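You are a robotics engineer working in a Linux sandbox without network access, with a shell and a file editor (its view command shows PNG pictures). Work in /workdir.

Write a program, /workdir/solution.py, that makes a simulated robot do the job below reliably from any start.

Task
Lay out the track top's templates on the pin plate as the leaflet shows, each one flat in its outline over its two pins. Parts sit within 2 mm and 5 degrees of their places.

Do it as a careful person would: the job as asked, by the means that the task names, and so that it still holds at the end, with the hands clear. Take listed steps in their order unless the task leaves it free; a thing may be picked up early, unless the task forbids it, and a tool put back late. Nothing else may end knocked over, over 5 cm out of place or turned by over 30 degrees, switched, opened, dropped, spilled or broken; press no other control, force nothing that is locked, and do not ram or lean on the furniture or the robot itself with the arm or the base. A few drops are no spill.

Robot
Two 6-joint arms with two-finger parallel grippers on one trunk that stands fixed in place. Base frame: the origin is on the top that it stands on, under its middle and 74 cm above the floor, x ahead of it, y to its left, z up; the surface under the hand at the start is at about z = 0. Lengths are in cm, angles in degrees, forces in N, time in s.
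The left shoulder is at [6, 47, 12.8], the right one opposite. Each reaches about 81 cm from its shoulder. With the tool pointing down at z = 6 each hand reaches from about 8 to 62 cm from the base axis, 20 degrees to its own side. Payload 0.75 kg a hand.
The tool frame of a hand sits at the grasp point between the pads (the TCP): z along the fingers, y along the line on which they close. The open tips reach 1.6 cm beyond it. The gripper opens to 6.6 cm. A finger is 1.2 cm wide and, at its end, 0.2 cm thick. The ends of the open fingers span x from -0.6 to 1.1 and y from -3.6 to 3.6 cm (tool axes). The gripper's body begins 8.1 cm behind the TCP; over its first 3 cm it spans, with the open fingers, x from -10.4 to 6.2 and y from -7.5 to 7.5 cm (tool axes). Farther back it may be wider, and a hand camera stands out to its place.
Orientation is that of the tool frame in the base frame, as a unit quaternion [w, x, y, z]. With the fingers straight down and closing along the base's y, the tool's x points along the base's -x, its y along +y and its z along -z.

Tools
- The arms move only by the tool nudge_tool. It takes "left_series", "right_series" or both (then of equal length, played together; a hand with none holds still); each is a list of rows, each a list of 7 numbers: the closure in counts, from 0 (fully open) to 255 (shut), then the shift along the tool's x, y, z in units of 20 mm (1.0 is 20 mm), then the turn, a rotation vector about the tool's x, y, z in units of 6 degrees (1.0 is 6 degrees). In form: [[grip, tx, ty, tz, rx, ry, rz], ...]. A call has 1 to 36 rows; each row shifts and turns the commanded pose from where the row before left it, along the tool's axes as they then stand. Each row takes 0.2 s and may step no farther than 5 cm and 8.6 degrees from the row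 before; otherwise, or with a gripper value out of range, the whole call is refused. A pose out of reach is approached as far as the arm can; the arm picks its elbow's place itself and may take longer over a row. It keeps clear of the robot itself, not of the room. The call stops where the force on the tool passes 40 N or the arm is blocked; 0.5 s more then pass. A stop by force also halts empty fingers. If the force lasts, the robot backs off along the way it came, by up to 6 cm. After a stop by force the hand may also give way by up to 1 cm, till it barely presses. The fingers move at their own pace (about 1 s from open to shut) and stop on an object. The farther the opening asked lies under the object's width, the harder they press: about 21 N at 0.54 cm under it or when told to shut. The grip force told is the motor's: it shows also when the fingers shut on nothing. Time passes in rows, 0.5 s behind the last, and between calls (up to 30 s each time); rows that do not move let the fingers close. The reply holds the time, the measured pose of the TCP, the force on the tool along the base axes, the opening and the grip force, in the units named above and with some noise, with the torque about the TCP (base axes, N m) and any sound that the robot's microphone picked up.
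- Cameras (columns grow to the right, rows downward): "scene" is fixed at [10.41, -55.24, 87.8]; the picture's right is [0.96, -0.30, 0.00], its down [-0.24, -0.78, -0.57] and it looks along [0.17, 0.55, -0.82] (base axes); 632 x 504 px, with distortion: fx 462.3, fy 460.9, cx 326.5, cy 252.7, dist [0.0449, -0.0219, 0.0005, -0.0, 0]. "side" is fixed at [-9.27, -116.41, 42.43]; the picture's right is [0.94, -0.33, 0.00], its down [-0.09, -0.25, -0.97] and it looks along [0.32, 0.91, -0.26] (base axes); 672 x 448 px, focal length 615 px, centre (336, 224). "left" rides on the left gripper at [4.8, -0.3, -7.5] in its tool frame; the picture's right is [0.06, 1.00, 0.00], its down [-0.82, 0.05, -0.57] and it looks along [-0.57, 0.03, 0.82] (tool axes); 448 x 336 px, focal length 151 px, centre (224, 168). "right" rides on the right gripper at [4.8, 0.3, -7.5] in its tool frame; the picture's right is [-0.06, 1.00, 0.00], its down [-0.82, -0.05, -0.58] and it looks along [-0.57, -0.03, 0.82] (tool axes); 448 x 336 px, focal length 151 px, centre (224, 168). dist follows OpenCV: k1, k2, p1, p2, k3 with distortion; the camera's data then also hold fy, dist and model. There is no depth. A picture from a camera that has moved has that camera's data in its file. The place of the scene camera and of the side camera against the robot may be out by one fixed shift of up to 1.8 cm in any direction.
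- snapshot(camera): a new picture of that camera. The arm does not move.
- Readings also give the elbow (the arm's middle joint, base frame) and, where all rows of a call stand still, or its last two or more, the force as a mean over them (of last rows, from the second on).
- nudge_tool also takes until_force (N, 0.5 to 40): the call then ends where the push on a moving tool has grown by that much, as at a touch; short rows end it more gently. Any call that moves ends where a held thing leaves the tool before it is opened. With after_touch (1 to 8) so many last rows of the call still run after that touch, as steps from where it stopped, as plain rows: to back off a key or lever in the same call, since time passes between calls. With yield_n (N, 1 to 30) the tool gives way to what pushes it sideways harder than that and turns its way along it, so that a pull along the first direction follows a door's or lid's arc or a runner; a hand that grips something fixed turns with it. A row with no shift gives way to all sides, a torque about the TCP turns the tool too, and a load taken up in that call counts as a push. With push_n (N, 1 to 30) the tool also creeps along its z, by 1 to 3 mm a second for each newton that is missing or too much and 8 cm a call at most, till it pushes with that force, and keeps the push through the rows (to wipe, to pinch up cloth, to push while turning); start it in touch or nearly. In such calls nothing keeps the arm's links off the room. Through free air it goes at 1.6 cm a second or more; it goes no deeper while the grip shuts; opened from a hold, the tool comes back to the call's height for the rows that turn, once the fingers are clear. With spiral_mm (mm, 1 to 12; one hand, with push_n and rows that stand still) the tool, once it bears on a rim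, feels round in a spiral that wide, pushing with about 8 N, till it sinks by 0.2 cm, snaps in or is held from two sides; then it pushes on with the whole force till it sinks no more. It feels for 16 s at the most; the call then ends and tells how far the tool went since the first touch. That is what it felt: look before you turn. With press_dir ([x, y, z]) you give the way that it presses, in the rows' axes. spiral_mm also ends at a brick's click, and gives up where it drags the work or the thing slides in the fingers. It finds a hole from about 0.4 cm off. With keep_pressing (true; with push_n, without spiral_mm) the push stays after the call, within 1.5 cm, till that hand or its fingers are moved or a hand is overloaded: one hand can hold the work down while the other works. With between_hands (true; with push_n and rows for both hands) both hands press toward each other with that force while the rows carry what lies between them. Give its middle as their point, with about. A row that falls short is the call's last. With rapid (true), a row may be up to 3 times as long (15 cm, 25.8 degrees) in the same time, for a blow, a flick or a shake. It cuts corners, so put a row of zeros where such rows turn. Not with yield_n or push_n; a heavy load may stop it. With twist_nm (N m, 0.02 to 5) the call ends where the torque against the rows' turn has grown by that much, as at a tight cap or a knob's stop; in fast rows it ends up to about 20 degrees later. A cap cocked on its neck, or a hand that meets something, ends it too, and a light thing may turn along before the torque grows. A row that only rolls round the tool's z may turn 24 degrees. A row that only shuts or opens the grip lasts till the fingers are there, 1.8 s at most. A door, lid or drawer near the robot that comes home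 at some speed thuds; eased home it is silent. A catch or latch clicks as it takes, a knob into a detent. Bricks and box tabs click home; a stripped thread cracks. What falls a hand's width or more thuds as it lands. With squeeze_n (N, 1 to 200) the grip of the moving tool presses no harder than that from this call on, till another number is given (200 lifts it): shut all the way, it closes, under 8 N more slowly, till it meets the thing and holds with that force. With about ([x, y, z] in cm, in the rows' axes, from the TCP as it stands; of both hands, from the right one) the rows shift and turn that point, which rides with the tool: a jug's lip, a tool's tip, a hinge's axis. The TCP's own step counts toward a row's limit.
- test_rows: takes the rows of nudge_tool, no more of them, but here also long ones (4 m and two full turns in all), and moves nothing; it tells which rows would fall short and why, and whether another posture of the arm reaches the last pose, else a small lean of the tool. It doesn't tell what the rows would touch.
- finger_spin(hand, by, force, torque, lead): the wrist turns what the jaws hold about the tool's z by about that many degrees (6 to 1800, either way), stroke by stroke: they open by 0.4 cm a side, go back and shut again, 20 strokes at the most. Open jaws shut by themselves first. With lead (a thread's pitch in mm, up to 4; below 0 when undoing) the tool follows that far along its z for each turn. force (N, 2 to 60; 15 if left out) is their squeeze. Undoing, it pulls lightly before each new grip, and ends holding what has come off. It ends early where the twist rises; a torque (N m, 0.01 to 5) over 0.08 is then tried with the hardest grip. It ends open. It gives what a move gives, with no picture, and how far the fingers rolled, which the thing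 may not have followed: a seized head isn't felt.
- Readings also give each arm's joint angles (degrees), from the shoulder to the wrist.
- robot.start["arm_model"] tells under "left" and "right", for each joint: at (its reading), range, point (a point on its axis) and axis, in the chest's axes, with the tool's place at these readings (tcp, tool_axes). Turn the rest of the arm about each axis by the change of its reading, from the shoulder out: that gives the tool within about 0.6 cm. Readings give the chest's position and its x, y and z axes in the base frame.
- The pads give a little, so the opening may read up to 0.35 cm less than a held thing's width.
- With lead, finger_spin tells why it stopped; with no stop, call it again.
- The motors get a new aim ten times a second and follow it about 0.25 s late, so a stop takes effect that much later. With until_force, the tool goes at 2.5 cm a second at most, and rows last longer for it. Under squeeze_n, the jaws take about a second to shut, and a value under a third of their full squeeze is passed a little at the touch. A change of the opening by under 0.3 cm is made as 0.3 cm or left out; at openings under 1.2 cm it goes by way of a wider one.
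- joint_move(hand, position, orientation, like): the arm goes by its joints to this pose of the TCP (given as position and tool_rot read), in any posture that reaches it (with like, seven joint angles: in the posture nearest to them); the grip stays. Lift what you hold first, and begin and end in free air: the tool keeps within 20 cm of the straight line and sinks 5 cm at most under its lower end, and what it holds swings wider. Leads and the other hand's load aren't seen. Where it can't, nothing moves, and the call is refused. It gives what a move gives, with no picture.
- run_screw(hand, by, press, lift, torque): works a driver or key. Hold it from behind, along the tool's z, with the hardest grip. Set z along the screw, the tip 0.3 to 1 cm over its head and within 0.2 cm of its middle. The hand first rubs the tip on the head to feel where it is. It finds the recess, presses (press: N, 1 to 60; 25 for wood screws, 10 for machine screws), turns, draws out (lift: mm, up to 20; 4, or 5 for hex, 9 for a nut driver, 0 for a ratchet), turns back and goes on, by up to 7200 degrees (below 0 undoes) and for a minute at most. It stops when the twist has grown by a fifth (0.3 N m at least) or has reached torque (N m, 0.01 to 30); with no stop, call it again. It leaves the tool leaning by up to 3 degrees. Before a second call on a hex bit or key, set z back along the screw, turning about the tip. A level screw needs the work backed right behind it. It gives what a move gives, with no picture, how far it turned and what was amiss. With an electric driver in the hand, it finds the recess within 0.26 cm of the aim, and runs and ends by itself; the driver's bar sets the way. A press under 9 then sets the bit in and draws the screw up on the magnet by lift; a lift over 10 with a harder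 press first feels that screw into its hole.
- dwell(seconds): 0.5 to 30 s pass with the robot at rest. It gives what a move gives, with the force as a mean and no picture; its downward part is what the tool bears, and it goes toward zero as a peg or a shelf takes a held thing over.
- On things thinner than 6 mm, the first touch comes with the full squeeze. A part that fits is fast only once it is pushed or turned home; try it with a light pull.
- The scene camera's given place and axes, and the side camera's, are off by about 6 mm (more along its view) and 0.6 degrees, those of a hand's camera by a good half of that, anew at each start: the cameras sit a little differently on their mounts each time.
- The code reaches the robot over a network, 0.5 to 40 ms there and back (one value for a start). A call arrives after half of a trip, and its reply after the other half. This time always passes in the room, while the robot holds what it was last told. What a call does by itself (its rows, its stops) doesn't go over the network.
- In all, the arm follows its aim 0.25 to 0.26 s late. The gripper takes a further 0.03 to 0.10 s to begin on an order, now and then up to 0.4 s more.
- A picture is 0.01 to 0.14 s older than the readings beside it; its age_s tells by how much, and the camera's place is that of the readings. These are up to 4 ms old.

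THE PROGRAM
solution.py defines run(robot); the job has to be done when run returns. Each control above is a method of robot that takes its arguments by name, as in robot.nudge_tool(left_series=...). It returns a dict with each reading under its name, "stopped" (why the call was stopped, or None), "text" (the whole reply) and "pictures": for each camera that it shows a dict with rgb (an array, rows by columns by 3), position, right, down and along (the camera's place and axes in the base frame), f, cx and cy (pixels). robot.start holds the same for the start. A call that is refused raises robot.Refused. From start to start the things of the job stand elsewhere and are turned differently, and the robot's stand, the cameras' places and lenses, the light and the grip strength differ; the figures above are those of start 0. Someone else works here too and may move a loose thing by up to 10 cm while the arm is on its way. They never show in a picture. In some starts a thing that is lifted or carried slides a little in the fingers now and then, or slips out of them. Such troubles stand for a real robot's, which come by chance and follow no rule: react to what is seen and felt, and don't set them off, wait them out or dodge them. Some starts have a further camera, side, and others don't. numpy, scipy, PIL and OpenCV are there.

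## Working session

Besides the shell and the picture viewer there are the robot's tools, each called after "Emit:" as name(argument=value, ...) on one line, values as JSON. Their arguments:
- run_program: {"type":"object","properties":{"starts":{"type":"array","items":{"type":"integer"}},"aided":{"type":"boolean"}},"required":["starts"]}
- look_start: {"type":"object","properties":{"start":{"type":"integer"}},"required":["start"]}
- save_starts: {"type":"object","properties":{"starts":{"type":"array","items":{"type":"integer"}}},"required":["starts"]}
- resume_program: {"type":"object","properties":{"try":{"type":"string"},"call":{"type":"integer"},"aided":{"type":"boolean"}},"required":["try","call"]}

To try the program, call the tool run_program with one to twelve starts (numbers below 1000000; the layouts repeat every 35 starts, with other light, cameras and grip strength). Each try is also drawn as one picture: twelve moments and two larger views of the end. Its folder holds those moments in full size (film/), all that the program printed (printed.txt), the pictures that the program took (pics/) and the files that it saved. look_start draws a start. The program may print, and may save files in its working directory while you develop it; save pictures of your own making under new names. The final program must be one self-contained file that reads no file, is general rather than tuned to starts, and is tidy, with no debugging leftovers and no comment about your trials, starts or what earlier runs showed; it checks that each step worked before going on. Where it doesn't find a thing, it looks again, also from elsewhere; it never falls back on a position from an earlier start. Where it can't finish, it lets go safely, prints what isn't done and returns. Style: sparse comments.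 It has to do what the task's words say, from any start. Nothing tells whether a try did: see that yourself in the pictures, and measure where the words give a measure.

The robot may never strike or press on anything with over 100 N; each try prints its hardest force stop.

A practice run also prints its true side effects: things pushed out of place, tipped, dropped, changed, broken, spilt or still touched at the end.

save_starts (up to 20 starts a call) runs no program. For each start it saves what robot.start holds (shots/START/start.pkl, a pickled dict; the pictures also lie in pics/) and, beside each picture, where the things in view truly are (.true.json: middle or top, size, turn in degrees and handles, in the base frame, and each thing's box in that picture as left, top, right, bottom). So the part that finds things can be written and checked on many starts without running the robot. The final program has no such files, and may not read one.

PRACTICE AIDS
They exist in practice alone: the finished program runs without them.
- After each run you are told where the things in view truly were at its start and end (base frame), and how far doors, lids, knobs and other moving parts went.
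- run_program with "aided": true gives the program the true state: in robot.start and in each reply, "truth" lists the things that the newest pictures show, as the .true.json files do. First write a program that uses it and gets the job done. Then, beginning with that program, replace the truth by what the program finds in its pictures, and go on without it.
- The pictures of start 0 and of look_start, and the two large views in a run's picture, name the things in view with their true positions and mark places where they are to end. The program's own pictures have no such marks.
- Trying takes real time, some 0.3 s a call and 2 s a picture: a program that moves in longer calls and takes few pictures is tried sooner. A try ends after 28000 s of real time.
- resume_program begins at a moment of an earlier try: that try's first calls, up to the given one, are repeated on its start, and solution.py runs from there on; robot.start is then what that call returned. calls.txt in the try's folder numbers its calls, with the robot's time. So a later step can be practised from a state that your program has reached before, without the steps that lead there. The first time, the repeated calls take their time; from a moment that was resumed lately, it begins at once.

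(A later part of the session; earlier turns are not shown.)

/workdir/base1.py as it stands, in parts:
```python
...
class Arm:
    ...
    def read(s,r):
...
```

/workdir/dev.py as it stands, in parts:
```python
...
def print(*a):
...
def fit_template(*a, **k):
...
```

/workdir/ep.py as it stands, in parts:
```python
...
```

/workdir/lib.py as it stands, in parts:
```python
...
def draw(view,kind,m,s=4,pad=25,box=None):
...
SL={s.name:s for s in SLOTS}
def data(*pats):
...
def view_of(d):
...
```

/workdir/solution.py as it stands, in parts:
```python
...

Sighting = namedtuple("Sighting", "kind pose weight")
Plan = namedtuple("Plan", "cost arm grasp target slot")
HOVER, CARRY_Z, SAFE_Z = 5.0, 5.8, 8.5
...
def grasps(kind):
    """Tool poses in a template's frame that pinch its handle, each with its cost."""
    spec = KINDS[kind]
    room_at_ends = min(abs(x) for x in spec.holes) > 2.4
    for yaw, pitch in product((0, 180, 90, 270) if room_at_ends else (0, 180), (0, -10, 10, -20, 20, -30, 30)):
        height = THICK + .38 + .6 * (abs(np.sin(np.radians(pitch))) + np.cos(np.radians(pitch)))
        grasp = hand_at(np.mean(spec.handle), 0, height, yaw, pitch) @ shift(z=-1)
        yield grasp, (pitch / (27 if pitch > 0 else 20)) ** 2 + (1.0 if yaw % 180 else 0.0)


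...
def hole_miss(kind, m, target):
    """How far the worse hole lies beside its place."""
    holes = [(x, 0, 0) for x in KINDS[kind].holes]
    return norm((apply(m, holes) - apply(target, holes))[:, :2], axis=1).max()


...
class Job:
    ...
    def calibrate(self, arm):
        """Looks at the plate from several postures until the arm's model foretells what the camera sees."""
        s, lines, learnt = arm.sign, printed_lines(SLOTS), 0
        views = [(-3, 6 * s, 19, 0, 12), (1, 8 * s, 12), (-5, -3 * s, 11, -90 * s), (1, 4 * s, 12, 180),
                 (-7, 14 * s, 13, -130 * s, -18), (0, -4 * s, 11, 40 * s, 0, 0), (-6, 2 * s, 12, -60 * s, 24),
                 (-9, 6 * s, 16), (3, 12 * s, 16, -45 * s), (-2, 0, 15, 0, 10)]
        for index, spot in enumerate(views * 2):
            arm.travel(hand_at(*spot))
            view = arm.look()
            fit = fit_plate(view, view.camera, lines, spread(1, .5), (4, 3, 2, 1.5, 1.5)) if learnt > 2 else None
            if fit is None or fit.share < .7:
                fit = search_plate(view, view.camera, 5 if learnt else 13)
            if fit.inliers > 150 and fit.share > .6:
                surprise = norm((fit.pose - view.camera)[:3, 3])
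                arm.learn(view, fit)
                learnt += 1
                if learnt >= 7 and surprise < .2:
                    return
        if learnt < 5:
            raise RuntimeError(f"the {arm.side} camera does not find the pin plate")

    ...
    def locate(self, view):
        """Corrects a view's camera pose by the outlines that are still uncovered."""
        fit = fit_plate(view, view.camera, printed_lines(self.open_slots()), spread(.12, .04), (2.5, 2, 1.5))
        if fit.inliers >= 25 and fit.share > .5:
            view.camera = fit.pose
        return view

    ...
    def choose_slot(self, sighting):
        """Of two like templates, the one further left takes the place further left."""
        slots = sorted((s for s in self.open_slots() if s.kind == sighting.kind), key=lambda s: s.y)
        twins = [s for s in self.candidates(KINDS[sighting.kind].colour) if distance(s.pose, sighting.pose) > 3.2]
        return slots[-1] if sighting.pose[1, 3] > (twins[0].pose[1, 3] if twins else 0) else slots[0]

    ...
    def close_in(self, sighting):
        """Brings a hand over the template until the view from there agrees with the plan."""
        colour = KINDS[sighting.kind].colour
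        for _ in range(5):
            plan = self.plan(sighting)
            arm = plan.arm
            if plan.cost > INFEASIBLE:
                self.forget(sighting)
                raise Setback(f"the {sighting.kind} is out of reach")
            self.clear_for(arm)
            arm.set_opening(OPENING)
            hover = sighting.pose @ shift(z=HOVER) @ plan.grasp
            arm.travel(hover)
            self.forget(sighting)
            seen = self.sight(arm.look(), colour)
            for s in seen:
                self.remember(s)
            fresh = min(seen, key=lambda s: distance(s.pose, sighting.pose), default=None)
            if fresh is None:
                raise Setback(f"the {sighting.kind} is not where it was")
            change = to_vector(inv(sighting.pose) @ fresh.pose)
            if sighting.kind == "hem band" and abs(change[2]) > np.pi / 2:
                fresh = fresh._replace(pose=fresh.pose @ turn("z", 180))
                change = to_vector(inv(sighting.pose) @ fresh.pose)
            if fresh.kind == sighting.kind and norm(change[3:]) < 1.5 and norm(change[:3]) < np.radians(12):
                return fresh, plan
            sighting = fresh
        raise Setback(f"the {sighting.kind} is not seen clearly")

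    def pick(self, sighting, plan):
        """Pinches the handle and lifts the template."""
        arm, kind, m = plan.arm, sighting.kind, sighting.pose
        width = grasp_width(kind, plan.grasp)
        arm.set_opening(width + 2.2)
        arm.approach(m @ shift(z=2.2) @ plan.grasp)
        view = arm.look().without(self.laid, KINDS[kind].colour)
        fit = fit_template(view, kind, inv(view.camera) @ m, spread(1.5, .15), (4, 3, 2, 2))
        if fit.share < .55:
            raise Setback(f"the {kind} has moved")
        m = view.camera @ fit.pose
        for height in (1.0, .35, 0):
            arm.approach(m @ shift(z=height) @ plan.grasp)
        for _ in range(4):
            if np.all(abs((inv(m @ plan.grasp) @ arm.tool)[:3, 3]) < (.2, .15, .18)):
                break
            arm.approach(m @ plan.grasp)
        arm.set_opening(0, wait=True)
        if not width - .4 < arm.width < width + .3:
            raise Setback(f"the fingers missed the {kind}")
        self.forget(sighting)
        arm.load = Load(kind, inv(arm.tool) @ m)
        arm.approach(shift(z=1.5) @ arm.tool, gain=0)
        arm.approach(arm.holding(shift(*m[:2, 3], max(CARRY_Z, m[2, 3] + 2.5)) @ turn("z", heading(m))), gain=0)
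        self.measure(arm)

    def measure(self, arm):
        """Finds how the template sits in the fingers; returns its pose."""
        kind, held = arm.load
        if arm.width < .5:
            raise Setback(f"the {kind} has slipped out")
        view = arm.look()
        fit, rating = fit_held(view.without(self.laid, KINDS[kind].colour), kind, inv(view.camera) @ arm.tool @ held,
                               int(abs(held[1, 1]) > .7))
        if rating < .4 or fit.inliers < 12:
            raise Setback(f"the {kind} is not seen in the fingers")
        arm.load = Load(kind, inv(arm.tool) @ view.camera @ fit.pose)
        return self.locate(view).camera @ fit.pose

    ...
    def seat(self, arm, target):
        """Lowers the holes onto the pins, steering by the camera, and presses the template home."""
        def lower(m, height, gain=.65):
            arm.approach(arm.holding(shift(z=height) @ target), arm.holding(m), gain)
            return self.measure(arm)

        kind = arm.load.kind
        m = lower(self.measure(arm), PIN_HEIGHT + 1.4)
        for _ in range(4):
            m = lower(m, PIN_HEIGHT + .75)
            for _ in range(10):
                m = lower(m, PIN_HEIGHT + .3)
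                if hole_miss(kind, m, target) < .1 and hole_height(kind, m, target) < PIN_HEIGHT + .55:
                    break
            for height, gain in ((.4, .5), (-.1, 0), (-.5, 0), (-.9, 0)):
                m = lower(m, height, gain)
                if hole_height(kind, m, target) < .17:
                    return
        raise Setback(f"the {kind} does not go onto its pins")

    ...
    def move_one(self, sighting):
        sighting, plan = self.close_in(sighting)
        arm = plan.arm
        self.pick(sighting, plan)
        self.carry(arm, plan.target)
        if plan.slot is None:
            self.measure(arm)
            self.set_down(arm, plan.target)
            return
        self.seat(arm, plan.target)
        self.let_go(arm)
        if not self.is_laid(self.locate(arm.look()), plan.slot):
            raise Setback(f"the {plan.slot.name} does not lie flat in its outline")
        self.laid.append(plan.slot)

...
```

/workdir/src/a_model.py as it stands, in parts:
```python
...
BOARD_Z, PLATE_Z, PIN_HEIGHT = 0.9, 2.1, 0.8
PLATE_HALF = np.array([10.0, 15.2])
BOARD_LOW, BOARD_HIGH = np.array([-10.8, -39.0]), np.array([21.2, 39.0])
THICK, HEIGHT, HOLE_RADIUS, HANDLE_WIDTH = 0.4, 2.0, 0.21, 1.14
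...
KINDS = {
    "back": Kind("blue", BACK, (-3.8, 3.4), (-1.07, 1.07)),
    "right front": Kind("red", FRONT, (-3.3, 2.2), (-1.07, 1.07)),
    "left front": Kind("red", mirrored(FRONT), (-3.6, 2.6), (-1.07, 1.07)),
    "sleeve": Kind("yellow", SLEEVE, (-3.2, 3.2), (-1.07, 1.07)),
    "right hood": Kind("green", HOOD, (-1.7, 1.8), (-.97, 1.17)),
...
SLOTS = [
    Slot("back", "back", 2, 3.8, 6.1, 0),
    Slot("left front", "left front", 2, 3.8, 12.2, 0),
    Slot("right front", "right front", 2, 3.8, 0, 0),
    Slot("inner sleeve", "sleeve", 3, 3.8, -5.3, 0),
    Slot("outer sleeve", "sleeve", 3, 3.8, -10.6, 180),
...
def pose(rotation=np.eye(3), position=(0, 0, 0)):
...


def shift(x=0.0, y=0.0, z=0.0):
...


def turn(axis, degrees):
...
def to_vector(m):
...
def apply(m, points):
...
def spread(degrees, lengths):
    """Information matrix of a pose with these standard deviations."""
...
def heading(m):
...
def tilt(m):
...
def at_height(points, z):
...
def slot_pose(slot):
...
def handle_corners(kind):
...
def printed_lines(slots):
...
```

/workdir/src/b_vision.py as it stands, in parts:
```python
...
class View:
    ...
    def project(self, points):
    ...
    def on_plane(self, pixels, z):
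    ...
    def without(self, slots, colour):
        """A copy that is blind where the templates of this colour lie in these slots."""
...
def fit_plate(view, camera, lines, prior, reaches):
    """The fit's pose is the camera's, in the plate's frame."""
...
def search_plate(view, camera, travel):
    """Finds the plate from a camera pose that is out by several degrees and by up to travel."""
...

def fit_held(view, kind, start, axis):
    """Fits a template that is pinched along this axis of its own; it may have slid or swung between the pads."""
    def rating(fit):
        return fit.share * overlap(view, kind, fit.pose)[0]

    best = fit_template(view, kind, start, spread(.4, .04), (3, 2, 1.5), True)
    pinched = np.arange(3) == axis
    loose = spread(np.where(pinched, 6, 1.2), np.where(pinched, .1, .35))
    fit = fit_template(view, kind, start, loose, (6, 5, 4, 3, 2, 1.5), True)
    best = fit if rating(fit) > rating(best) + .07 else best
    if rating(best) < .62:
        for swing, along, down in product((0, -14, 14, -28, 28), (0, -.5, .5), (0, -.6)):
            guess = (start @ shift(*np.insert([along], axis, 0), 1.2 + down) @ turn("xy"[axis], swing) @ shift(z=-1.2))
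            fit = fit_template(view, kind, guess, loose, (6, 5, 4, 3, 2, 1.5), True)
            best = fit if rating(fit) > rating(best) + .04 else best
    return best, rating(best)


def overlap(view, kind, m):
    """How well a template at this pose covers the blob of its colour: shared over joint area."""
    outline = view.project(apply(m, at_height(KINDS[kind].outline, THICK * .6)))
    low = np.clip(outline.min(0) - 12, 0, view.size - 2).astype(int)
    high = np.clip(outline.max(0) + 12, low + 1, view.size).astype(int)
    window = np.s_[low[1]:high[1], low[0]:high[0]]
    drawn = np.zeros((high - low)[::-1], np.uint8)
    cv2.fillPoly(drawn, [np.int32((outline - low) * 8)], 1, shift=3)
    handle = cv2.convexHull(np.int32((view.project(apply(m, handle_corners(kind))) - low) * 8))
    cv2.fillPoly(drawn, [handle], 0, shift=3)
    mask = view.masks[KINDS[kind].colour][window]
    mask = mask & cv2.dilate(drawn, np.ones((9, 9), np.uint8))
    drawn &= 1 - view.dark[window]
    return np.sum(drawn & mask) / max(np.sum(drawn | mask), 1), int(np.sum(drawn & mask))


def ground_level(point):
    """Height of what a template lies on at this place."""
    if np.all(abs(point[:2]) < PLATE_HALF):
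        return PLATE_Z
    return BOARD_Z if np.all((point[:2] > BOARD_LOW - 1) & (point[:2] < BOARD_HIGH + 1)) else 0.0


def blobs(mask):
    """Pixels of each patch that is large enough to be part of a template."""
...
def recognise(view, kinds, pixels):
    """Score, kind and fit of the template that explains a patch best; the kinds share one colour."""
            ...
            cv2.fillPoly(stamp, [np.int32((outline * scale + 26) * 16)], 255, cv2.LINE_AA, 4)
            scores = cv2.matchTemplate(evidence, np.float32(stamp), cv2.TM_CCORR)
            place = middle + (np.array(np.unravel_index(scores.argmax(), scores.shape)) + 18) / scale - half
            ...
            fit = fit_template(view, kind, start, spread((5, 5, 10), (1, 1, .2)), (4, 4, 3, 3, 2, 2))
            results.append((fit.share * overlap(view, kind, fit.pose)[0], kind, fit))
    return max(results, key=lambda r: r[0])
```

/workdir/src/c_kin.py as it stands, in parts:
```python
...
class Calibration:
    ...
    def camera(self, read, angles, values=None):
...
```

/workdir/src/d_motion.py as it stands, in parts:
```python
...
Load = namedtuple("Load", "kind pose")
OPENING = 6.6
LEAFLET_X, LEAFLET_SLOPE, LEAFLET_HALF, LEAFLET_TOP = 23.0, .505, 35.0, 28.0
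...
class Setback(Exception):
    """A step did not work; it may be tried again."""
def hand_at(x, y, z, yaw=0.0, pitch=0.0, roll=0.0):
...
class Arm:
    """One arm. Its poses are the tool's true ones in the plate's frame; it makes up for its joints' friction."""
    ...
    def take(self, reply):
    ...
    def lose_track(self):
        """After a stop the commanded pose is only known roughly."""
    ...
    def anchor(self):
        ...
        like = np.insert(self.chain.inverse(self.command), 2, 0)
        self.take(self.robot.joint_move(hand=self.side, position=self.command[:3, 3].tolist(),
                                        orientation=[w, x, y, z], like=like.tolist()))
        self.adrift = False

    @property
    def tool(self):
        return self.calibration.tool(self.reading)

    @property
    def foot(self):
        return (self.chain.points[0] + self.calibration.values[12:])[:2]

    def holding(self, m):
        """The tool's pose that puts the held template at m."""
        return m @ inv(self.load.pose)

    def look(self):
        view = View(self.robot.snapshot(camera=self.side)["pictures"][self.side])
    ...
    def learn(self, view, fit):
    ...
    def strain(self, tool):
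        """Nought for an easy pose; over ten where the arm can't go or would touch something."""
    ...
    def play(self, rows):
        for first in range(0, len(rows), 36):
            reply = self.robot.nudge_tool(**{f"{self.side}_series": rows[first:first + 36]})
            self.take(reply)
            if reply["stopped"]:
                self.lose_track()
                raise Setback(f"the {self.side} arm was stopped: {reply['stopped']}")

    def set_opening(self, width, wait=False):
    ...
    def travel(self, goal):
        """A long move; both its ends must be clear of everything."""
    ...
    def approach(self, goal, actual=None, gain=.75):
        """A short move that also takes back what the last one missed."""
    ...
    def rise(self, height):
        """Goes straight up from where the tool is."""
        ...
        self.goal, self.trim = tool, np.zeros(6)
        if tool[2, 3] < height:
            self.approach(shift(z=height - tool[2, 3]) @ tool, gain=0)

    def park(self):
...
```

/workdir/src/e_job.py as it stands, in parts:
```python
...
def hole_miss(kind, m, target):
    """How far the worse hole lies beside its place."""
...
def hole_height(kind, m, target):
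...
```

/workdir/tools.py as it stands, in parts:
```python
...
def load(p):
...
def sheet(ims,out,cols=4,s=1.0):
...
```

```bash
cd /workdir; cat > t9.py <<'E'
from ep import *
import collections,sys
R=collections.defaultdict(list);ims=[]
for d in data(*sys.argv[1:]):
    if d['tag']!='laid': continue
    slot=SL[d['slot']];v=view_of(d).without([SL[n] for n in d['laid'] if n!=slot.name],KINDS[slot.kind].colour)
    f=fit_template(v,slot.kind,inv(v.camera)@slot_pose(slot),spread((3,3,4),.3),(4,3,2,2))
    m=v.camera@f.pose;e=to_vector(inv(slot_pose(slot))@m)
    R[slot.kind].append(np.r_[e[3:],np.degrees(e[:3]),f.share,f.inliers,hole_miss(slot.kind,m,slot_pose(slot)),hole_height(slot.kind,m,slot_pose(slot))])
    if slot.kind in('collar',): ims.append(draw(v,slot.kind,inv(v.camera)@slot_pose(slot),s=5,pad=8));print(R[slot.kind][-1])
for k,v in R.items():
    v=np.array(v);print('%-12s'%k,len(v),np.median(v,0)[:6],'sd',v.std(0)[:6],'min share',v[:,6:8].min(0),'max',v[:,8:].max(0))
sheet(ims,'v/a.png',6,1)
E
python3 t9.py 010
```

```text
[-0.01  0.06 -0.01  0.62 -0.53 -0.17  0.83 92.    0.07  0.01]
[ 0.08 -0.06 -0.18 -0.8  -4.08  0.25  0.72 80.    0.12  0.02]
[ 0.05 -0.02  0.   -0.37 -0.31 -0.24  0.83 86.    0.06  0.02]
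[-0.03 -0.06  0.03 -0.66  0.53  0.19  0.82 89.    0.07  0.05]
[-0.    0.09  0.04  0.61  0.21 -0.07  0.82 89.    0.1   0.05]
[ 0.04  0.04 -0.09 -3.16 -2.2   0.88  0.74 67.    0.09  0.02]
back         8 [-0.01  0.03  0.01  0.12  0.16 -0.07] sd [0.04 0.04 0.04 0.7  0.52 0.21] min share [  0.85 139.  ] max [0.1  0.13]
left front   8 [-0.04  0.03 -0.01 -0.05 -0.07  0.01] sd [0.03 0.04 0.04 0.18 0.45 0.11] min share [  0.93 128.  ] max [0.09 0.04]
right front  8 [ 0.04  0.03 -0.01  0.23  0.13 -0.1 ] sd [0.03 0.03 0.01 0.14 0.22 0.2 ] min share [  0.96 129.  ] max [0.07 0.05]
sleeve       16 [-0.    0.01  0.01 -0.03 -0.13  0.01] sd [0.04 0.04 0.02 0.18 0.18 0.13] min share [ 0.87 96.  ] max [0.07 0.06]
left hood    8 [-0.04  0.01 -0.01  0.1  -0.69 -0.04] sd [0.03 0.04 0.02 0.3  0.29 0.18] min share [ 0.86 82.  ] max [0.08 0.03]
right hood   8 [ 0.03  0.03 -0.04  0.19 -0.14 -0.11] sd [0.03 0.04 0.02 0.22 0.35 0.44] min share [ 0.7 71. ] max [ 0.08 -0.01]
pocket       15 [ 0.02 -0.02 -0.04 -0.39 -0.06 -0.07] sd [0.03 0.04 0.04 0.28 0.97 0.31] min share [ 0.67 48.  ] max [0.08 0.11]
hem band     7 [ 0.    0.02 -0.    0.15 -0.03  0.03] sd [0.05 0.05 0.03 0.34 0.31 0.11] min share [  0.89 124.  ] max [0.1  0.07]
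collar       6 [ 0.02  0.01 -0.   -0.51 -0.42  0.06] sd [0.04 0.06 0.08 1.27 1.6  0.38] min share [ 0.72 67.  ] max [0.12 0.05]
```

View /workdir/v/a.png

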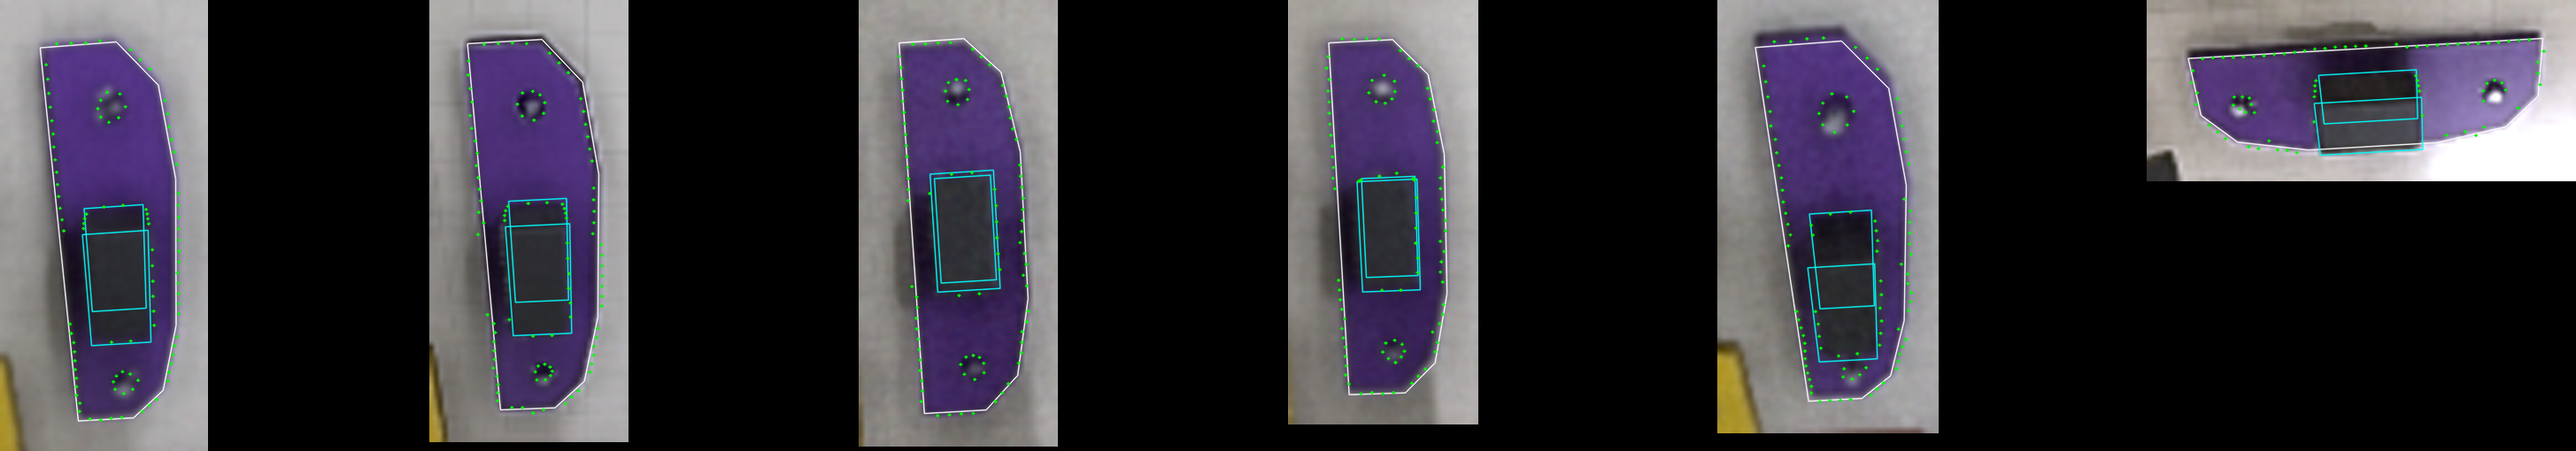

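```bash
cd /workdir; cp -r src src_010; python3 - <<'E'
import re
p='src/b_vision.py';s=open(p).read()
a=s.index('def fit_held(');b=s.index('def overlap(')
s=s[:a]+s[b:]
a=s.index('def overlap(');b=s.index('def ground_level(')
s=s[:a]+'''def rating(view, kind, fit):
    """How well a fit explains the picture: the share of edges found times the overlap with its colour."""
    outline = view.project(apply(fit.pose, at_height(KINDS[kind].outline, THICK * .6)))
    low = np.clip(outline.min(0) - 12, 0, view.size - 2).astype(int)
    high = np.clip(outline.max(0) + 12, low + 1, view.size).astype(int)
    window = np.s_[low[1]:high[1], low[0]:high[0]]
    drawn = np.zeros((high - low)[::-1], np.uint8)
    cv2.fillPoly(drawn, [np.int32((outline - low) * 8)], 1, shift=3)
    handle = cv2.convexHull(np.int32((view.project(apply(fit.pose, handle_corners(kind))) - low) * 8))
    cv2.fillPoly(drawn, [handle], 0, shift=3)
    mask = view.masks[KINDS[kind].colour][window] & cv2.dilate(drawn, np.ones((9, 9), np.uint8))
    drawn &= 1 - view.dark[window]
    return fit.share * np.sum(drawn & mask) / max(np.sum(drawn | mask), 1)


def fit_held(view, kind, start, settled):
    """Rating and fit of a template in the fingers. A settled one keeps its pose unless it has clearly slid."""
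    fit = fit_template(view, kind, start, spread(.1, .01), (3, 2, 1.5), True)
    best, margin = (rating(view, kind, fit), fit), .08 if settled else -.04
    prior = spread((.7, .8 if settled else 2.2, .8), (.2, .12, .3))
    for along, down in product((0, -.5, .5), (0, -.45, -.9)):
        fit = fit_template(view, kind, start @ shift(along, 0, down), prior, (5, 4, 3, 2, 1.5, 1.5), True)
        score = rating(view, kind, fit)
        best, margin = (score, fit) if score > best[0] + margin else best, .08
        if best[0] > .65:
            break
    return best


'''+s[b:]
s=s.replace("results.append((fit.share * overlap(view, kind, fit.pose)[0], kind, fit))","results.append((rating(view, kind, fit), kind, fit))")
open(p,'w').write(s)

p='src/d_motion.py';s=open(p).read()
s=s.replace('''        self.take(self.robot.joint_move(hand=self.side, position=self.command[:3, 3].tolist(),
                                        orientation=[w, x, y, z], like=like.tolist()))
        self.adrift = False
''','''        self.adrift = False
        self.order(self.robot.joint_move, hand=self.side, position=self.command[:3, 3].tolist(),
                   orientation=[w, x, y, z], like=like.tolist())

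    def order(self, control, **arguments):
        try:
            reply = control(**arguments)
        except self.robot.Refused as refusal:
            self.lose_track()
            raise Setback(f"the {self.side} arm refused a move: {refusal}") from refusal
        self.take(reply)
        if reply["stopped"]:
            self.lose_track()
            raise Setback(f"the {self.side} arm was stopped: {reply['stopped']}")
''')
s=s.replace('''            reply = self.robot.nudge_tool(**{f"{self.side}_series": rows[first:first + 36]})
            self.take(reply)
            if reply["stopped"]:
                self.lose_track()
                raise Setback(f"the {self.side} arm was stopped: {reply['stopped']}")
''','''            self.order(self.robot.nudge_tool, **{f"{self.side}_series": rows[first:first + 36]})
''')
s=s.replace('''        if tool[2, 3] < height:
            self.approach(shift(z=height - tool[2, 3]) @ tool, gain=0)
''','''        if tool[2, 3] < height:
            self.approach(shift(z=height - tool[2, 3]) @ tool, gain=0)
''')
open(p,'w').write(s)
E
cat > src/e_job.py <<'E'
# ---------------------------------------------------------------- the job

Sighting = namedtuple("Sighting", "kind pose weight")
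Plan = namedtuple("Plan", "cost arm grasp target slot")
HOVER, CARRY_Z, SAFE_Z = 5.0, 5.8, 8.5
RELAY_COST, INFEASIBLE = 1.6, 12.0
MOST_SETBACKS = 14


def grasps(kind, seating):
    """Tool poses in a template's frame that pinch its handle, each with its cost.

    For seating, only those that leave the template in the camera's view.
    """
    leans = (0, -10, 10, -20, 20) if seating else (0, -10, 10, -20, 20, -30, 30)
    for yaw, pitch in product((0, 180) if seating else (0, 180, 90, 270), leans):
        height = THICK + .38 + .6 * (abs(np.sin(np.radians(pitch))) + np.cos(np.radians(pitch)))
        grasp = hand_at(np.mean(KINDS[kind].handle), 0, height, yaw, pitch) @ shift(z=-1)
        yield grasp, (pitch / (27 if pitch > 0 else 20)) ** 2 + (.6 if yaw % 180 else 0.0)


def grasp_width(kind, grasp):
    return HANDLE_WIDTH if abs(grasp[1, 1]) > .7 else np.ptp(KINDS[kind].handle)


def targets(slot):
    return [slot_pose(slot) @ turn("z", yaw) for yaw in ((0, 180) if slot.kind == "hem band" else (0,))]


def hole_miss(kind, m, target):
    """How far the worse hole lies beside its place."""
    holes = [(x, 0, 0) for x in KINDS[kind].holes]
    return norm((apply(m, holes) - apply(target, holes))[:, :2], axis=1).max()


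def hole_height(kind, m, target):
    return apply(inv(target) @ m, [(x, 0, 0) for x in KINDS[kind].holes])[:, 2].max()


def extent(kind):
    return norm(KINDS[kind].outline, axis=1).max()


def colour_of(thing):
    return KINDS[thing.kind].colour


def distance(a, b):
    return norm(a[:2, 3] - b[:2, 3])


def alike(a, b, length, degrees):
    change = to_vector(inv(a) @ b)
    return norm(change[3:]) < length and norm(change[:3]) < np.radians(degrees)


def cheapest(plans):
    return min(plans, key=lambda plan: plan.cost)


class Job:
    def __init__(self, robot):
        self.arms = [Arm(robot, "left"), Arm(robot, "right")]
        self.arm = self.arms[1]
        self.loose, self.laid, self.tried = [], [], []

    def open_slots(self, colour=None):
        return [s for s in SLOTS if s not in self.laid and colour in (None, colour_of(s))]

    def use(self, arm):
        """Only one arm is out at a time."""
        for other in self.arms:
            if other is not arm:
                self.arm = other
                other.park()
        self.arm = arm
        arm.set_opening(OPENING)

    # ------------------------------------------------------------ seeing

    def calibrate(self, arm):
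        """Looks at the plate from several postures until the arm's model foretells what the camera sees."""
        s, lines, learnt = arm.sign, printed_lines(SLOTS), 0
        views = [(-3, 6 * s, 19, 0, 12), (1, 8 * s, 12), (-5, -3 * s, 11, -90 * s), (1, 4 * s, 12, 180),
                 (-7, 14 * s, 13, -130 * s, -18), (0, -4 * s, 11, 40 * s, 0, 0), (-6, 2 * s, 12, -60 * s, 24),
                 (-9, 6 * s, 16), (3, 12 * s, 16, -45 * s), (-2, 0, 15, 0, 10)]
        self.use(arm)
        for spot in views * 2:
            arm.travel(hand_at(*spot))
            view = arm.look()
            fit = fit_plate(view, view.camera, lines, spread(1, .5), (4, 3, 2, 1.5, 1.5)) if learnt > 2 else None
            if fit is None or fit.share < .7:
                fit = search_plate(view, view.camera, 5 if learnt else 13)
            if fit.inliers > 150 and fit.share > .6:
                surprise = norm((fit.pose - view.camera)[:3, 3])
                arm.learn(view, fit)
                learnt += 1
                if learnt >= 7 and surprise < .2:
                    return
        if learnt < 5:
            raise Setback(f"the {arm.side} camera does not find the pin plate")

    def sight(self, view, colour):
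        """The loose templates of a colour in this view; they are remembered."""
        view, found = view.without(self.laid, colour), []
        for pixels in blobs(view.masks[colour]):
            ground = view.on_plane(pixels, BOARD_Z)
            middle = np.median(ground, 0)
            area = cv2.contourArea(cv2.convexHull(np.float32(ground[:, :2])))
            near = norm(middle[:2] - view.camera[:2, 3]) < 2.2 * view.camera[2, 3] + 5
            if 1.5 < area < 160 and near and middle[0] < LEAFLET_X + 7:
                score, kind, fit = recognise(view, {s.kind for s in self.open_slots(colour)}, pixels)
                if score > .42 and fit.inliers >= 15:
                    found.append(Sighting(kind, view.camera @ fit.pose, score * fit.inliers))
        found.sort(key=lambda s: -s.weight)
        found = [s for i, s in enumerate(found) if all(distance(s.pose, t.pose) > 3 for t in found[:i])]
        for sighting in found:
            if all(s.weight < sighting.weight for s in self.loose if self.same(s, sighting)):
                self.forget(sighting)
                self.loose.append(sighting)
        return found

    @staticmethod
    def same(a, b):
        return colour_of(a) == colour_of(b) and distance(a.pose, b.pose) < 3.2

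    def forget(self, sighting):
        self.loose = [s for s in self.loose if not self.same(s, sighting)]

    def scan(self, arm, spot):
        self.use(arm)
        arm.travel(spot)
        view = arm.look()
        for colour in {colour_of(s) for s in self.open_slots()}:
            self.sight(view, colour)

    def survey(self, arm):
        for x, y in ((2, 4), (8, 27), (-13, 27)):
            self.scan(arm, hand_at(x, y * arm.sign, 19, 0, 12))

    def candidates(self, colour):
        """Known loose templates of a colour, any on the plate first. From afar, mirror twins may be mixed up."""
        kinds = [s.kind for s in self.open_slots(colour)]
        known = sorted((s for s in self.loose if colour_of(s) == colour),
                       key=lambda s: (-ground_level(s.pose[:3, 3], 3) // PLATE_Z, -s.weight))
        return [s if s.kind in kinds else s._replace(kind=kinds[0]) for s in known]

    def find(self, colour):
        """A loose template of this colour; while any is missing, looks around, beginning where the hand is."""
        near = self.arm.tool[:2, 3]
        places = [near, *product((-16, -3, 10), (-52, -36, -20, -3, 3, 20, 36, 52))]
        spots = []
        for (x, y), yaw in product(places, (0, 180)):
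            spot = hand_at(x, y, 15, yaw, 10)
            arm = min(self.arms, key=lambda a: a.strain(spot) + (a is not self.arm))
            if arm.strain(spot) < 4:
                spots.append((norm(spot[:2, 3] - near) + yaw / 15, arm, spot))
        for _, arm, spot in sorted(spots, key=lambda s: s[0]):
            if len(self.candidates(colour)) >= len(self.open_slots(colour)):
                break
            self.scan(arm, spot)
        if not self.candidates(colour):
            raise Setback(f"no {colour} template is found")
        return self.candidates(colour)[0]

    def locate(self, view):
        """Corrects a view's camera pose by the outlines that are still uncovered."""
        fit = fit_plate(view, view.camera, printed_lines(self.open_slots()), spread(.12, .04), (2.5, 2, 1.5))
        if fit.inliers >= 25 and fit.share > .5:
            view.camera = fit.pose
        return view

    def is_laid(self, view, slot):
        """Whether the slot's template lies flat over its pins, the right way round."""
        kind, view = slot.kind, view.without([s for s in self.laid if s != slot], colour_of(slot))
        fits = [fit_template(view, kind, inv(view.camera) @ slot_pose(slot) @ turn("z", yaw), spread((3, 3, 4), .3),
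                             (4, 3, 2, 2)) for yaw in (0, 180)]
        fit = max(fits, key=lambda f: rating(view, kind, f))
        m = view.camera @ fit.pose
        return (fit.inliers >= 25 and fit.share > .6 and hole_height(kind, m, slot_pose(slot)) < .3
                and min(hole_miss(kind, m, target) for target in targets(slot)) < .18)

    def confirm(self, slot):
        """Checks a slot from where the hand is and, if in doubt, from above it."""
        for yaw in (None, 0, 180):
            if yaw is not None:
                spot = hand_at(slot.x, slot.y, SAFE_Z + 1, yaw, 10)
                self.use(min(self.arms, key=lambda a: a.strain(spot) + (a is not self.arm)))
                self.arm.travel(spot)
            if self.is_laid(self.locate(self.arm.look()), slot):
                return True
        return False

    # ------------------------------------------------------------ planning

    def choose_slot(self, sighting):
        """Of two like templates, the one further left takes the place further left."""
        slots = sorted((s for s in self.open_slots() if s.kind == sighting.kind), key=lambda s: s.y)
        twins = [s for s in self.candidates(colour_of(sighting)) if not self.same(s, sighting)]
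        return slots[-1] if sighting.pose[1, 3] > (twins[0].pose[1, 3] if twins else 0) else slots[0]

    def picks(self, kind, source, seating):
        """The easiest ways to take a template; one that has failed here before counts as harder."""
        plans = []
        for arm, (grasp, cost) in product(self.arms, grasps(kind, seating)):
            tool = source @ grasp
            cost += arm.strain(tool) + (tilt(tool) / 45) ** 2 + 2 * sum(alike(tool, m, 1.5, 25) for m in self.tried)
            plans.append(Plan(cost, arm, grasp, None, None))
        return sorted(plans, key=lambda plan: plan.cost)[:20]

    @staticmethod
    def best_move(picks, goals):
        return cheapest(p._replace(cost=p.cost + p.arm.strain(goal @ p.grasp), target=goal)
                        for p, goal in product(picks, goals))

    def rests(self, sighting):
        """Free level places for a template: before the board, where both hands reach, and beside the plate."""
        others = [s for s in self.loose if not self.same(s, sighting)]
        for yaw in range(0, 360, 45):
            depth = apply(turn("z", yaw), at_height(KINDS[sighting.kind].outline, 0))[:, 0].max()
            places = [(BOARD_LOW[0] - 1 - depth, y, 0) for y in (0, 5, -5, 10, -10)]
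            for place in places + list(product((-3, 6), (-31, -23, 23, 31), [BOARD_Z])):
                rest = shift(*place) @ turn("z", yaw)
                if all(distance(rest, s.pose) > extent(s.kind) + extent(sighting.kind) + .5 for s in others):
                    yield rest

    def plan(self, sighting):
        """The move straight to the slot or, where that is awkward, to a rest for a new grip."""
        kind, slot = sighting.kind, self.choose_slot(sighting)
        best = self.best_move(self.picks(kind, sighting.pose, True), targets(slot))._replace(slot=slot)
        if best.cost > RELAY_COST:
            picks = self.picks(kind, sighting.pose, False)
            for rest in self.rests(sighting):
                first = self.best_move(picks, [rest])
                cost = first.cost + RELAY_COST + distance(rest, sighting.pose) / 200
                if cost < best.cost:
                    cost += self.best_move(self.picks(kind, rest, True), targets(slot)).cost
                    best = cheapest([best, first._replace(cost=cost)])
        return best

    # ------------------------------------------------------------ handling

    def close_in(self, sighting):
        """Brings a hand over the template until the view from there agrees with the plan."""
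        for _ in range(5):
            plan = self.plan(sighting)
            self.forget(sighting)
            if plan.cost > INFEASIBLE:
                raise Setback(f"the {sighting.kind} is out of reach")
            self.use(plan.arm)
            self.arm.travel(sighting.pose @ shift(z=HOVER) @ plan.grasp)
            seen = self.sight(self.arm.look(), colour_of(sighting))
            if not seen:
                raise Setback(f"the {sighting.kind} is not where it was")
            fresh = min(seen, key=lambda s: distance(s.pose, sighting.pose))
            if fresh.kind == "hem band" and fresh.pose[:2, 0] @ sighting.pose[:2, 0] < 0:
                fresh = fresh._replace(pose=fresh.pose @ turn("z", 180))
            if fresh.kind == sighting.kind and alike(fresh.pose, sighting.pose, 1.5, 12):
                return fresh, plan
            sighting = fresh
        raise Setback(f"the {sighting.kind} is not seen clearly")

    def pick(self, sighting, grasp):
        """Pinches the handle and lifts the template."""
        arm, kind, m = self.arm, sighting.kind, sighting.pose
        width = grasp_width(kind, grasp)
        arm.set_opening(width + 2.2)
        arm.approach(m @ shift(z=2.2) @ grasp)
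        view = arm.look().without(self.laid, colour_of(sighting))
        fit = fit_template(view, kind, inv(view.camera) @ m, spread(1.5, .15), (4, 3, 2, 2))
        self.tried.append(m @ grasp)
        if fit.share < .5:
            raise Setback(f"the {kind} has moved")
        m = view.camera @ fit.pose
        arm.set_opening(width + 1.4)
        for height in (1.0, .35, 0):
            arm.approach(m @ shift(z=height) @ grasp)
        for _ in range(4):
            if np.all(abs((inv(m @ grasp) @ arm.tool)[:3, 3]) < (.2, .15, .18)):
                break
            arm.approach(m @ grasp)
        arm.set_opening(0, wait=True)
        if not width - .4 < arm.width < width + .3:
            raise Setback(f"the fingers missed the {kind}")
        self.forget(sighting)
        arm.load = Load(kind, inv(arm.tool) @ m)
        arm.approach(shift(z=1.5) @ arm.tool, gain=0)
        arm.approach(arm.holding(shift(*m[:2, 3], max(CARRY_Z, m[2, 3] + 2.5)) @ turn("z", heading(m))), gain=0)
        self.check_hold()
        self.tried.clear()

    def check_hold(self):
        if self.arm.width < .5:
            raise Setback(f"the {self.arm.load.kind} has slipped out")

    def measure(self, settled=True):
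        """Finds how the template sits in the fingers; returns its pose."""
        arm = self.arm
        self.check_hold()
        kind, view = arm.load.kind, arm.look()
        score, fit = fit_held(view.without(self.laid, colour_of(arm.load)), kind,
                              inv(view.camera) @ arm.tool @ arm.load.pose, settled)
        if score < .35 or fit.inliers < 12:
            raise Setback(f"the {kind} is not seen in the fingers")
        arm.load = Load(kind, inv(arm.tool) @ view.camera @ fit.pose)
        return self.locate(view).camera @ fit.pose

    def carry(self, target):
        self.arm.travel(self.arm.holding(shift(z=CARRY_Z - target[2, 3]) @ target))
        self.check_hold()

    def seat(self, target):
        """Lowers the holes onto the pins, steering by the camera, and presses the template home."""
        arm, kind = self.arm, self.arm.load.kind

        def lower(m, height, gain=.65):
            arm.approach(arm.holding(shift(z=height) @ target), arm.holding(m), gain)

        for _ in range(4):
            m = self.measure(settled=False)
            for step, height in enumerate([1.4, .75] + [.3] * 10):
                lower(m, PIN_HEIGHT + height)
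                m = self.measure()
                if step > 1 and hole_miss(kind, m, target) < .1 and hole_height(kind, m, target) < PIN_HEIGHT + .55:
                    break
            # Close to the plate its shadow blurs the template's edges, so the joints tell the height.
            correction = m @ inv(arm.tool @ arm.load.pose)
            for height, gain in ((.4, .5), (-.1, 0), (-.5, 0), (-.9, 0)):
                lower(m, height, gain)
                m = correction @ arm.tool @ arm.load.pose
                if hole_height(kind, m, target) < .17:
                    return
            arm.rise(arm.tool[2, 3] + 2.5)
        raise Setback(f"the {kind} does not go onto its pins")

    def set_down(self, rest):
        arm, kind = self.arm, self.arm.load.kind
        self.carry(rest)
        for height, gain in ((2.2, .75), (1.1, .75), (.3, .5), (-.3, 0)):
            arm.approach(arm.holding(shift(z=height) @ rest), gain=gain)
        self.let_go()
        self.loose.append(Sighting(kind, rest, np.inf))

    def let_go(self):
        arm = self.arm
        arm.set_opening(min(OPENING, max(arm.width, HANDLE_WIDTH) + 1.1), wait=True)
        arm.load = None
        arm.rise(arm.tool[2, 3] + 2.2)
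        arm.set_opening(OPENING)
        arm.rise(SAFE_Z)

    def move_one(self, sighting):
        for slot in self.open_slots(colour_of(sighting)):
            if distance(slot_pose(slot), sighting.pose) < .7 and self.confirm(slot):
                self.forget(sighting)
                self.laid.append(slot)
                return
        sighting, plan = self.close_in(sighting)
        self.pick(sighting, plan.grasp)
        if plan.slot is None:
            self.set_down(plan.target)
            return
        self.measure(settled=False)
        self.carry(plan.target)
        self.seat(plan.target)
        self.let_go()
        if not self.confirm(plan.slot):
            raise Setback(f"the {plan.slot.name} does not lie flat in its outline")
        self.laid.append(plan.slot)

    def empty_hand(self):
        """What the hand still holds after a setback is set down on the nearest free place."""
        arm = self.arm
        if arm.load and arm.width > .5:
            m = arm.tool @ arm.load.pose
            arm.rise(arm.tool[2, 3] + CARRY_Z + .5 - m[2, 3])
            self.set_down(min(self.rests(Sighting(arm.load.kind, m, 0)),
                              key=lambda rest: arm.strain(arm.holding(rest)) + distance(rest, m) / 10))
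        else:
            self.let_go()

    def recover(self):
        """Frees the hand; returns whether that worked."""
        for _ in range(3):
            try:
                self.empty_hand()
                return True
            except Setback as setback:
                print(setback)
        return False

    def inspect(self):
        """Looks at all templates once more; one that no longer lies right counts as loose again."""
        for slot in sorted(self.laid, key=lambda s: s.y * -self.arm.sign):
            if not self.confirm(slot):
                self.laid.remove(slot)
                raise Setback(f"the {slot.name} no longer lies in its outline")

    def work(self):
        for arm in self.arms[::-1]:
            self.calibrate(arm)
            self.survey(arm)
        for _ in range(MOST_SETBACKS):
            try:
                for _ in range(3 * len(SLOTS)):
                    if self.open_slots():
                        self.move_one(self.find(colour_of(self.open_slots()[0])))
                self.inspect()
                return
            except Setback as setback:
                print(setback)
                if not self.recover():
                    return

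    def withdraw(self):
        for self.arm in (self.arm, *self.arms):
            try:
                if not self.arm.parked:
                    self.let_go()
                    self.arm.park()
            except Setback as setback:
                print(setback)


def run(robot):
    job = Job(robot)
    try:
        job.work()
    except Setback as setback:
        print(setback)
    job.withdraw()
    missing = [slot.name for slot in job.open_slots()]
    print("Not laid: " + ", ".join(missing) if missing else "All templates lie in their outlines.")
E
python3 - <<'E'
p='/workdir/src/b_vision.py';s=open(p).read()
s=s.replace('''def ground_level(point):
    """Height of what a template lies on at this place."""
    if np.all(abs(point[:2]) < PLATE_HALF):
        return PLATE_Z
''','''def on_plate(point, margin=0.0):
    return bool(np.all(abs(point[:2]) < PLATE_HALF + margin))


def ground_level(point):
    """Height of what a template lies on at this place."""
    if on_plate(point):
        return PLATE_Z
''')
open(p,'w').write(s)
p='/workdir/src/e_job.py';s=open(p).read()
s=s.replace("(-ground_level(s.pose[:3, 3], 3) // PLATE_Z, -s.weight)","(not on_plate(s.pose[:3, 3], 2), -s.weight)")
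open(p,'w').write(s)
E
ls shots/0 shots/0/pics; cat shots/0/pics/*scene.true.json | head -c 1500
```

```text
shots/0:
pics
start.pkl

shots/0/pics:
000_left.json
000_left.png
000_left.true.json
000_right.json
000_right.png
000_right.true.json
000_scene.json
000_scene.png
000_scene.true.json
000_side.json
000_side.png
000_side.true.json
{"time_s": 0.0, "things": [{"name": "back template", "centre": [26.7, 25.2, 1.9], "size": [7.6, 9.6, 2.0], "yaw": 99.0, "tilt": 0, "foot_top_z": [0.9, 2.9], "box": [268, 172, 312, 201]}, {"name": "left front template", "centre": [26.1, -28.5, 1.9], "size": [4.0, 9.6, 2.0], "yaw": 93.0, "tilt": 0, "foot_top_z": [0.9, 2.9], "box": [331, 368, 384, 401]}, {"name": "right front template", "centre": [23.2, 40.5, 1.7], "size": [4.0, 9.6, 2.0], "yaw": 31.0, "tilt": 10, "foot_top_z": [-0.2, 3.6], "box": [248, 144, 279, 162]}, {"name": "sleeve template", "centre": [45.8, 21.6, 1.9], "size": [6.0, 8.4, 2.0], "yaw": -72.0, "tilt": 0, "foot_top_z": [0.9, 2.9]}, {"name": "sleeve template", "centre": [20.7, -37.1, 1.9], "size": [6.0, 8.4, 2.0], "yaw": 158.0, "tilt": 0, "foot_top_z": [0.9, 2.9], "box": [326, 415, 360, 467]}, {"name": "left hood template", "centre": [39.0, -21.8, 1.9], "size": [4.6, 5.7, 2.0], "yaw": -80.0, "tilt": 0, "foot_top_z": [0.9, 2.9], "box": [388, 322, 419, 350]}, {"name": "right hood template", "centre": [38.1, 39.7, 1.9], "size": [4.6, 5.7, 2.0], "yaw": 64.0, "tilt": 16, "foot_top_z": [0.0, 3.8], "box": [304, 135, 326, 147]}, {"name": "pocket template", "centre": [47.1, 35.5, 1.9], "size": [3.4, 4.0, 2.0], "yaw": 33.0, "tilt": 0, "foot_top_z": [0.9, 2.9], "box": [341, 139, 358, 151]}, {"name": "pocket template", "centre": [42.0, -34.3, 1.9], "size": [3.4, 4.0, 2.0], "yaw": 162.0, "tilt": 0, "foot_top_z": [0.9, 2.9], "box": [436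, 380, 456, 403]}, {"name": "collar te
```

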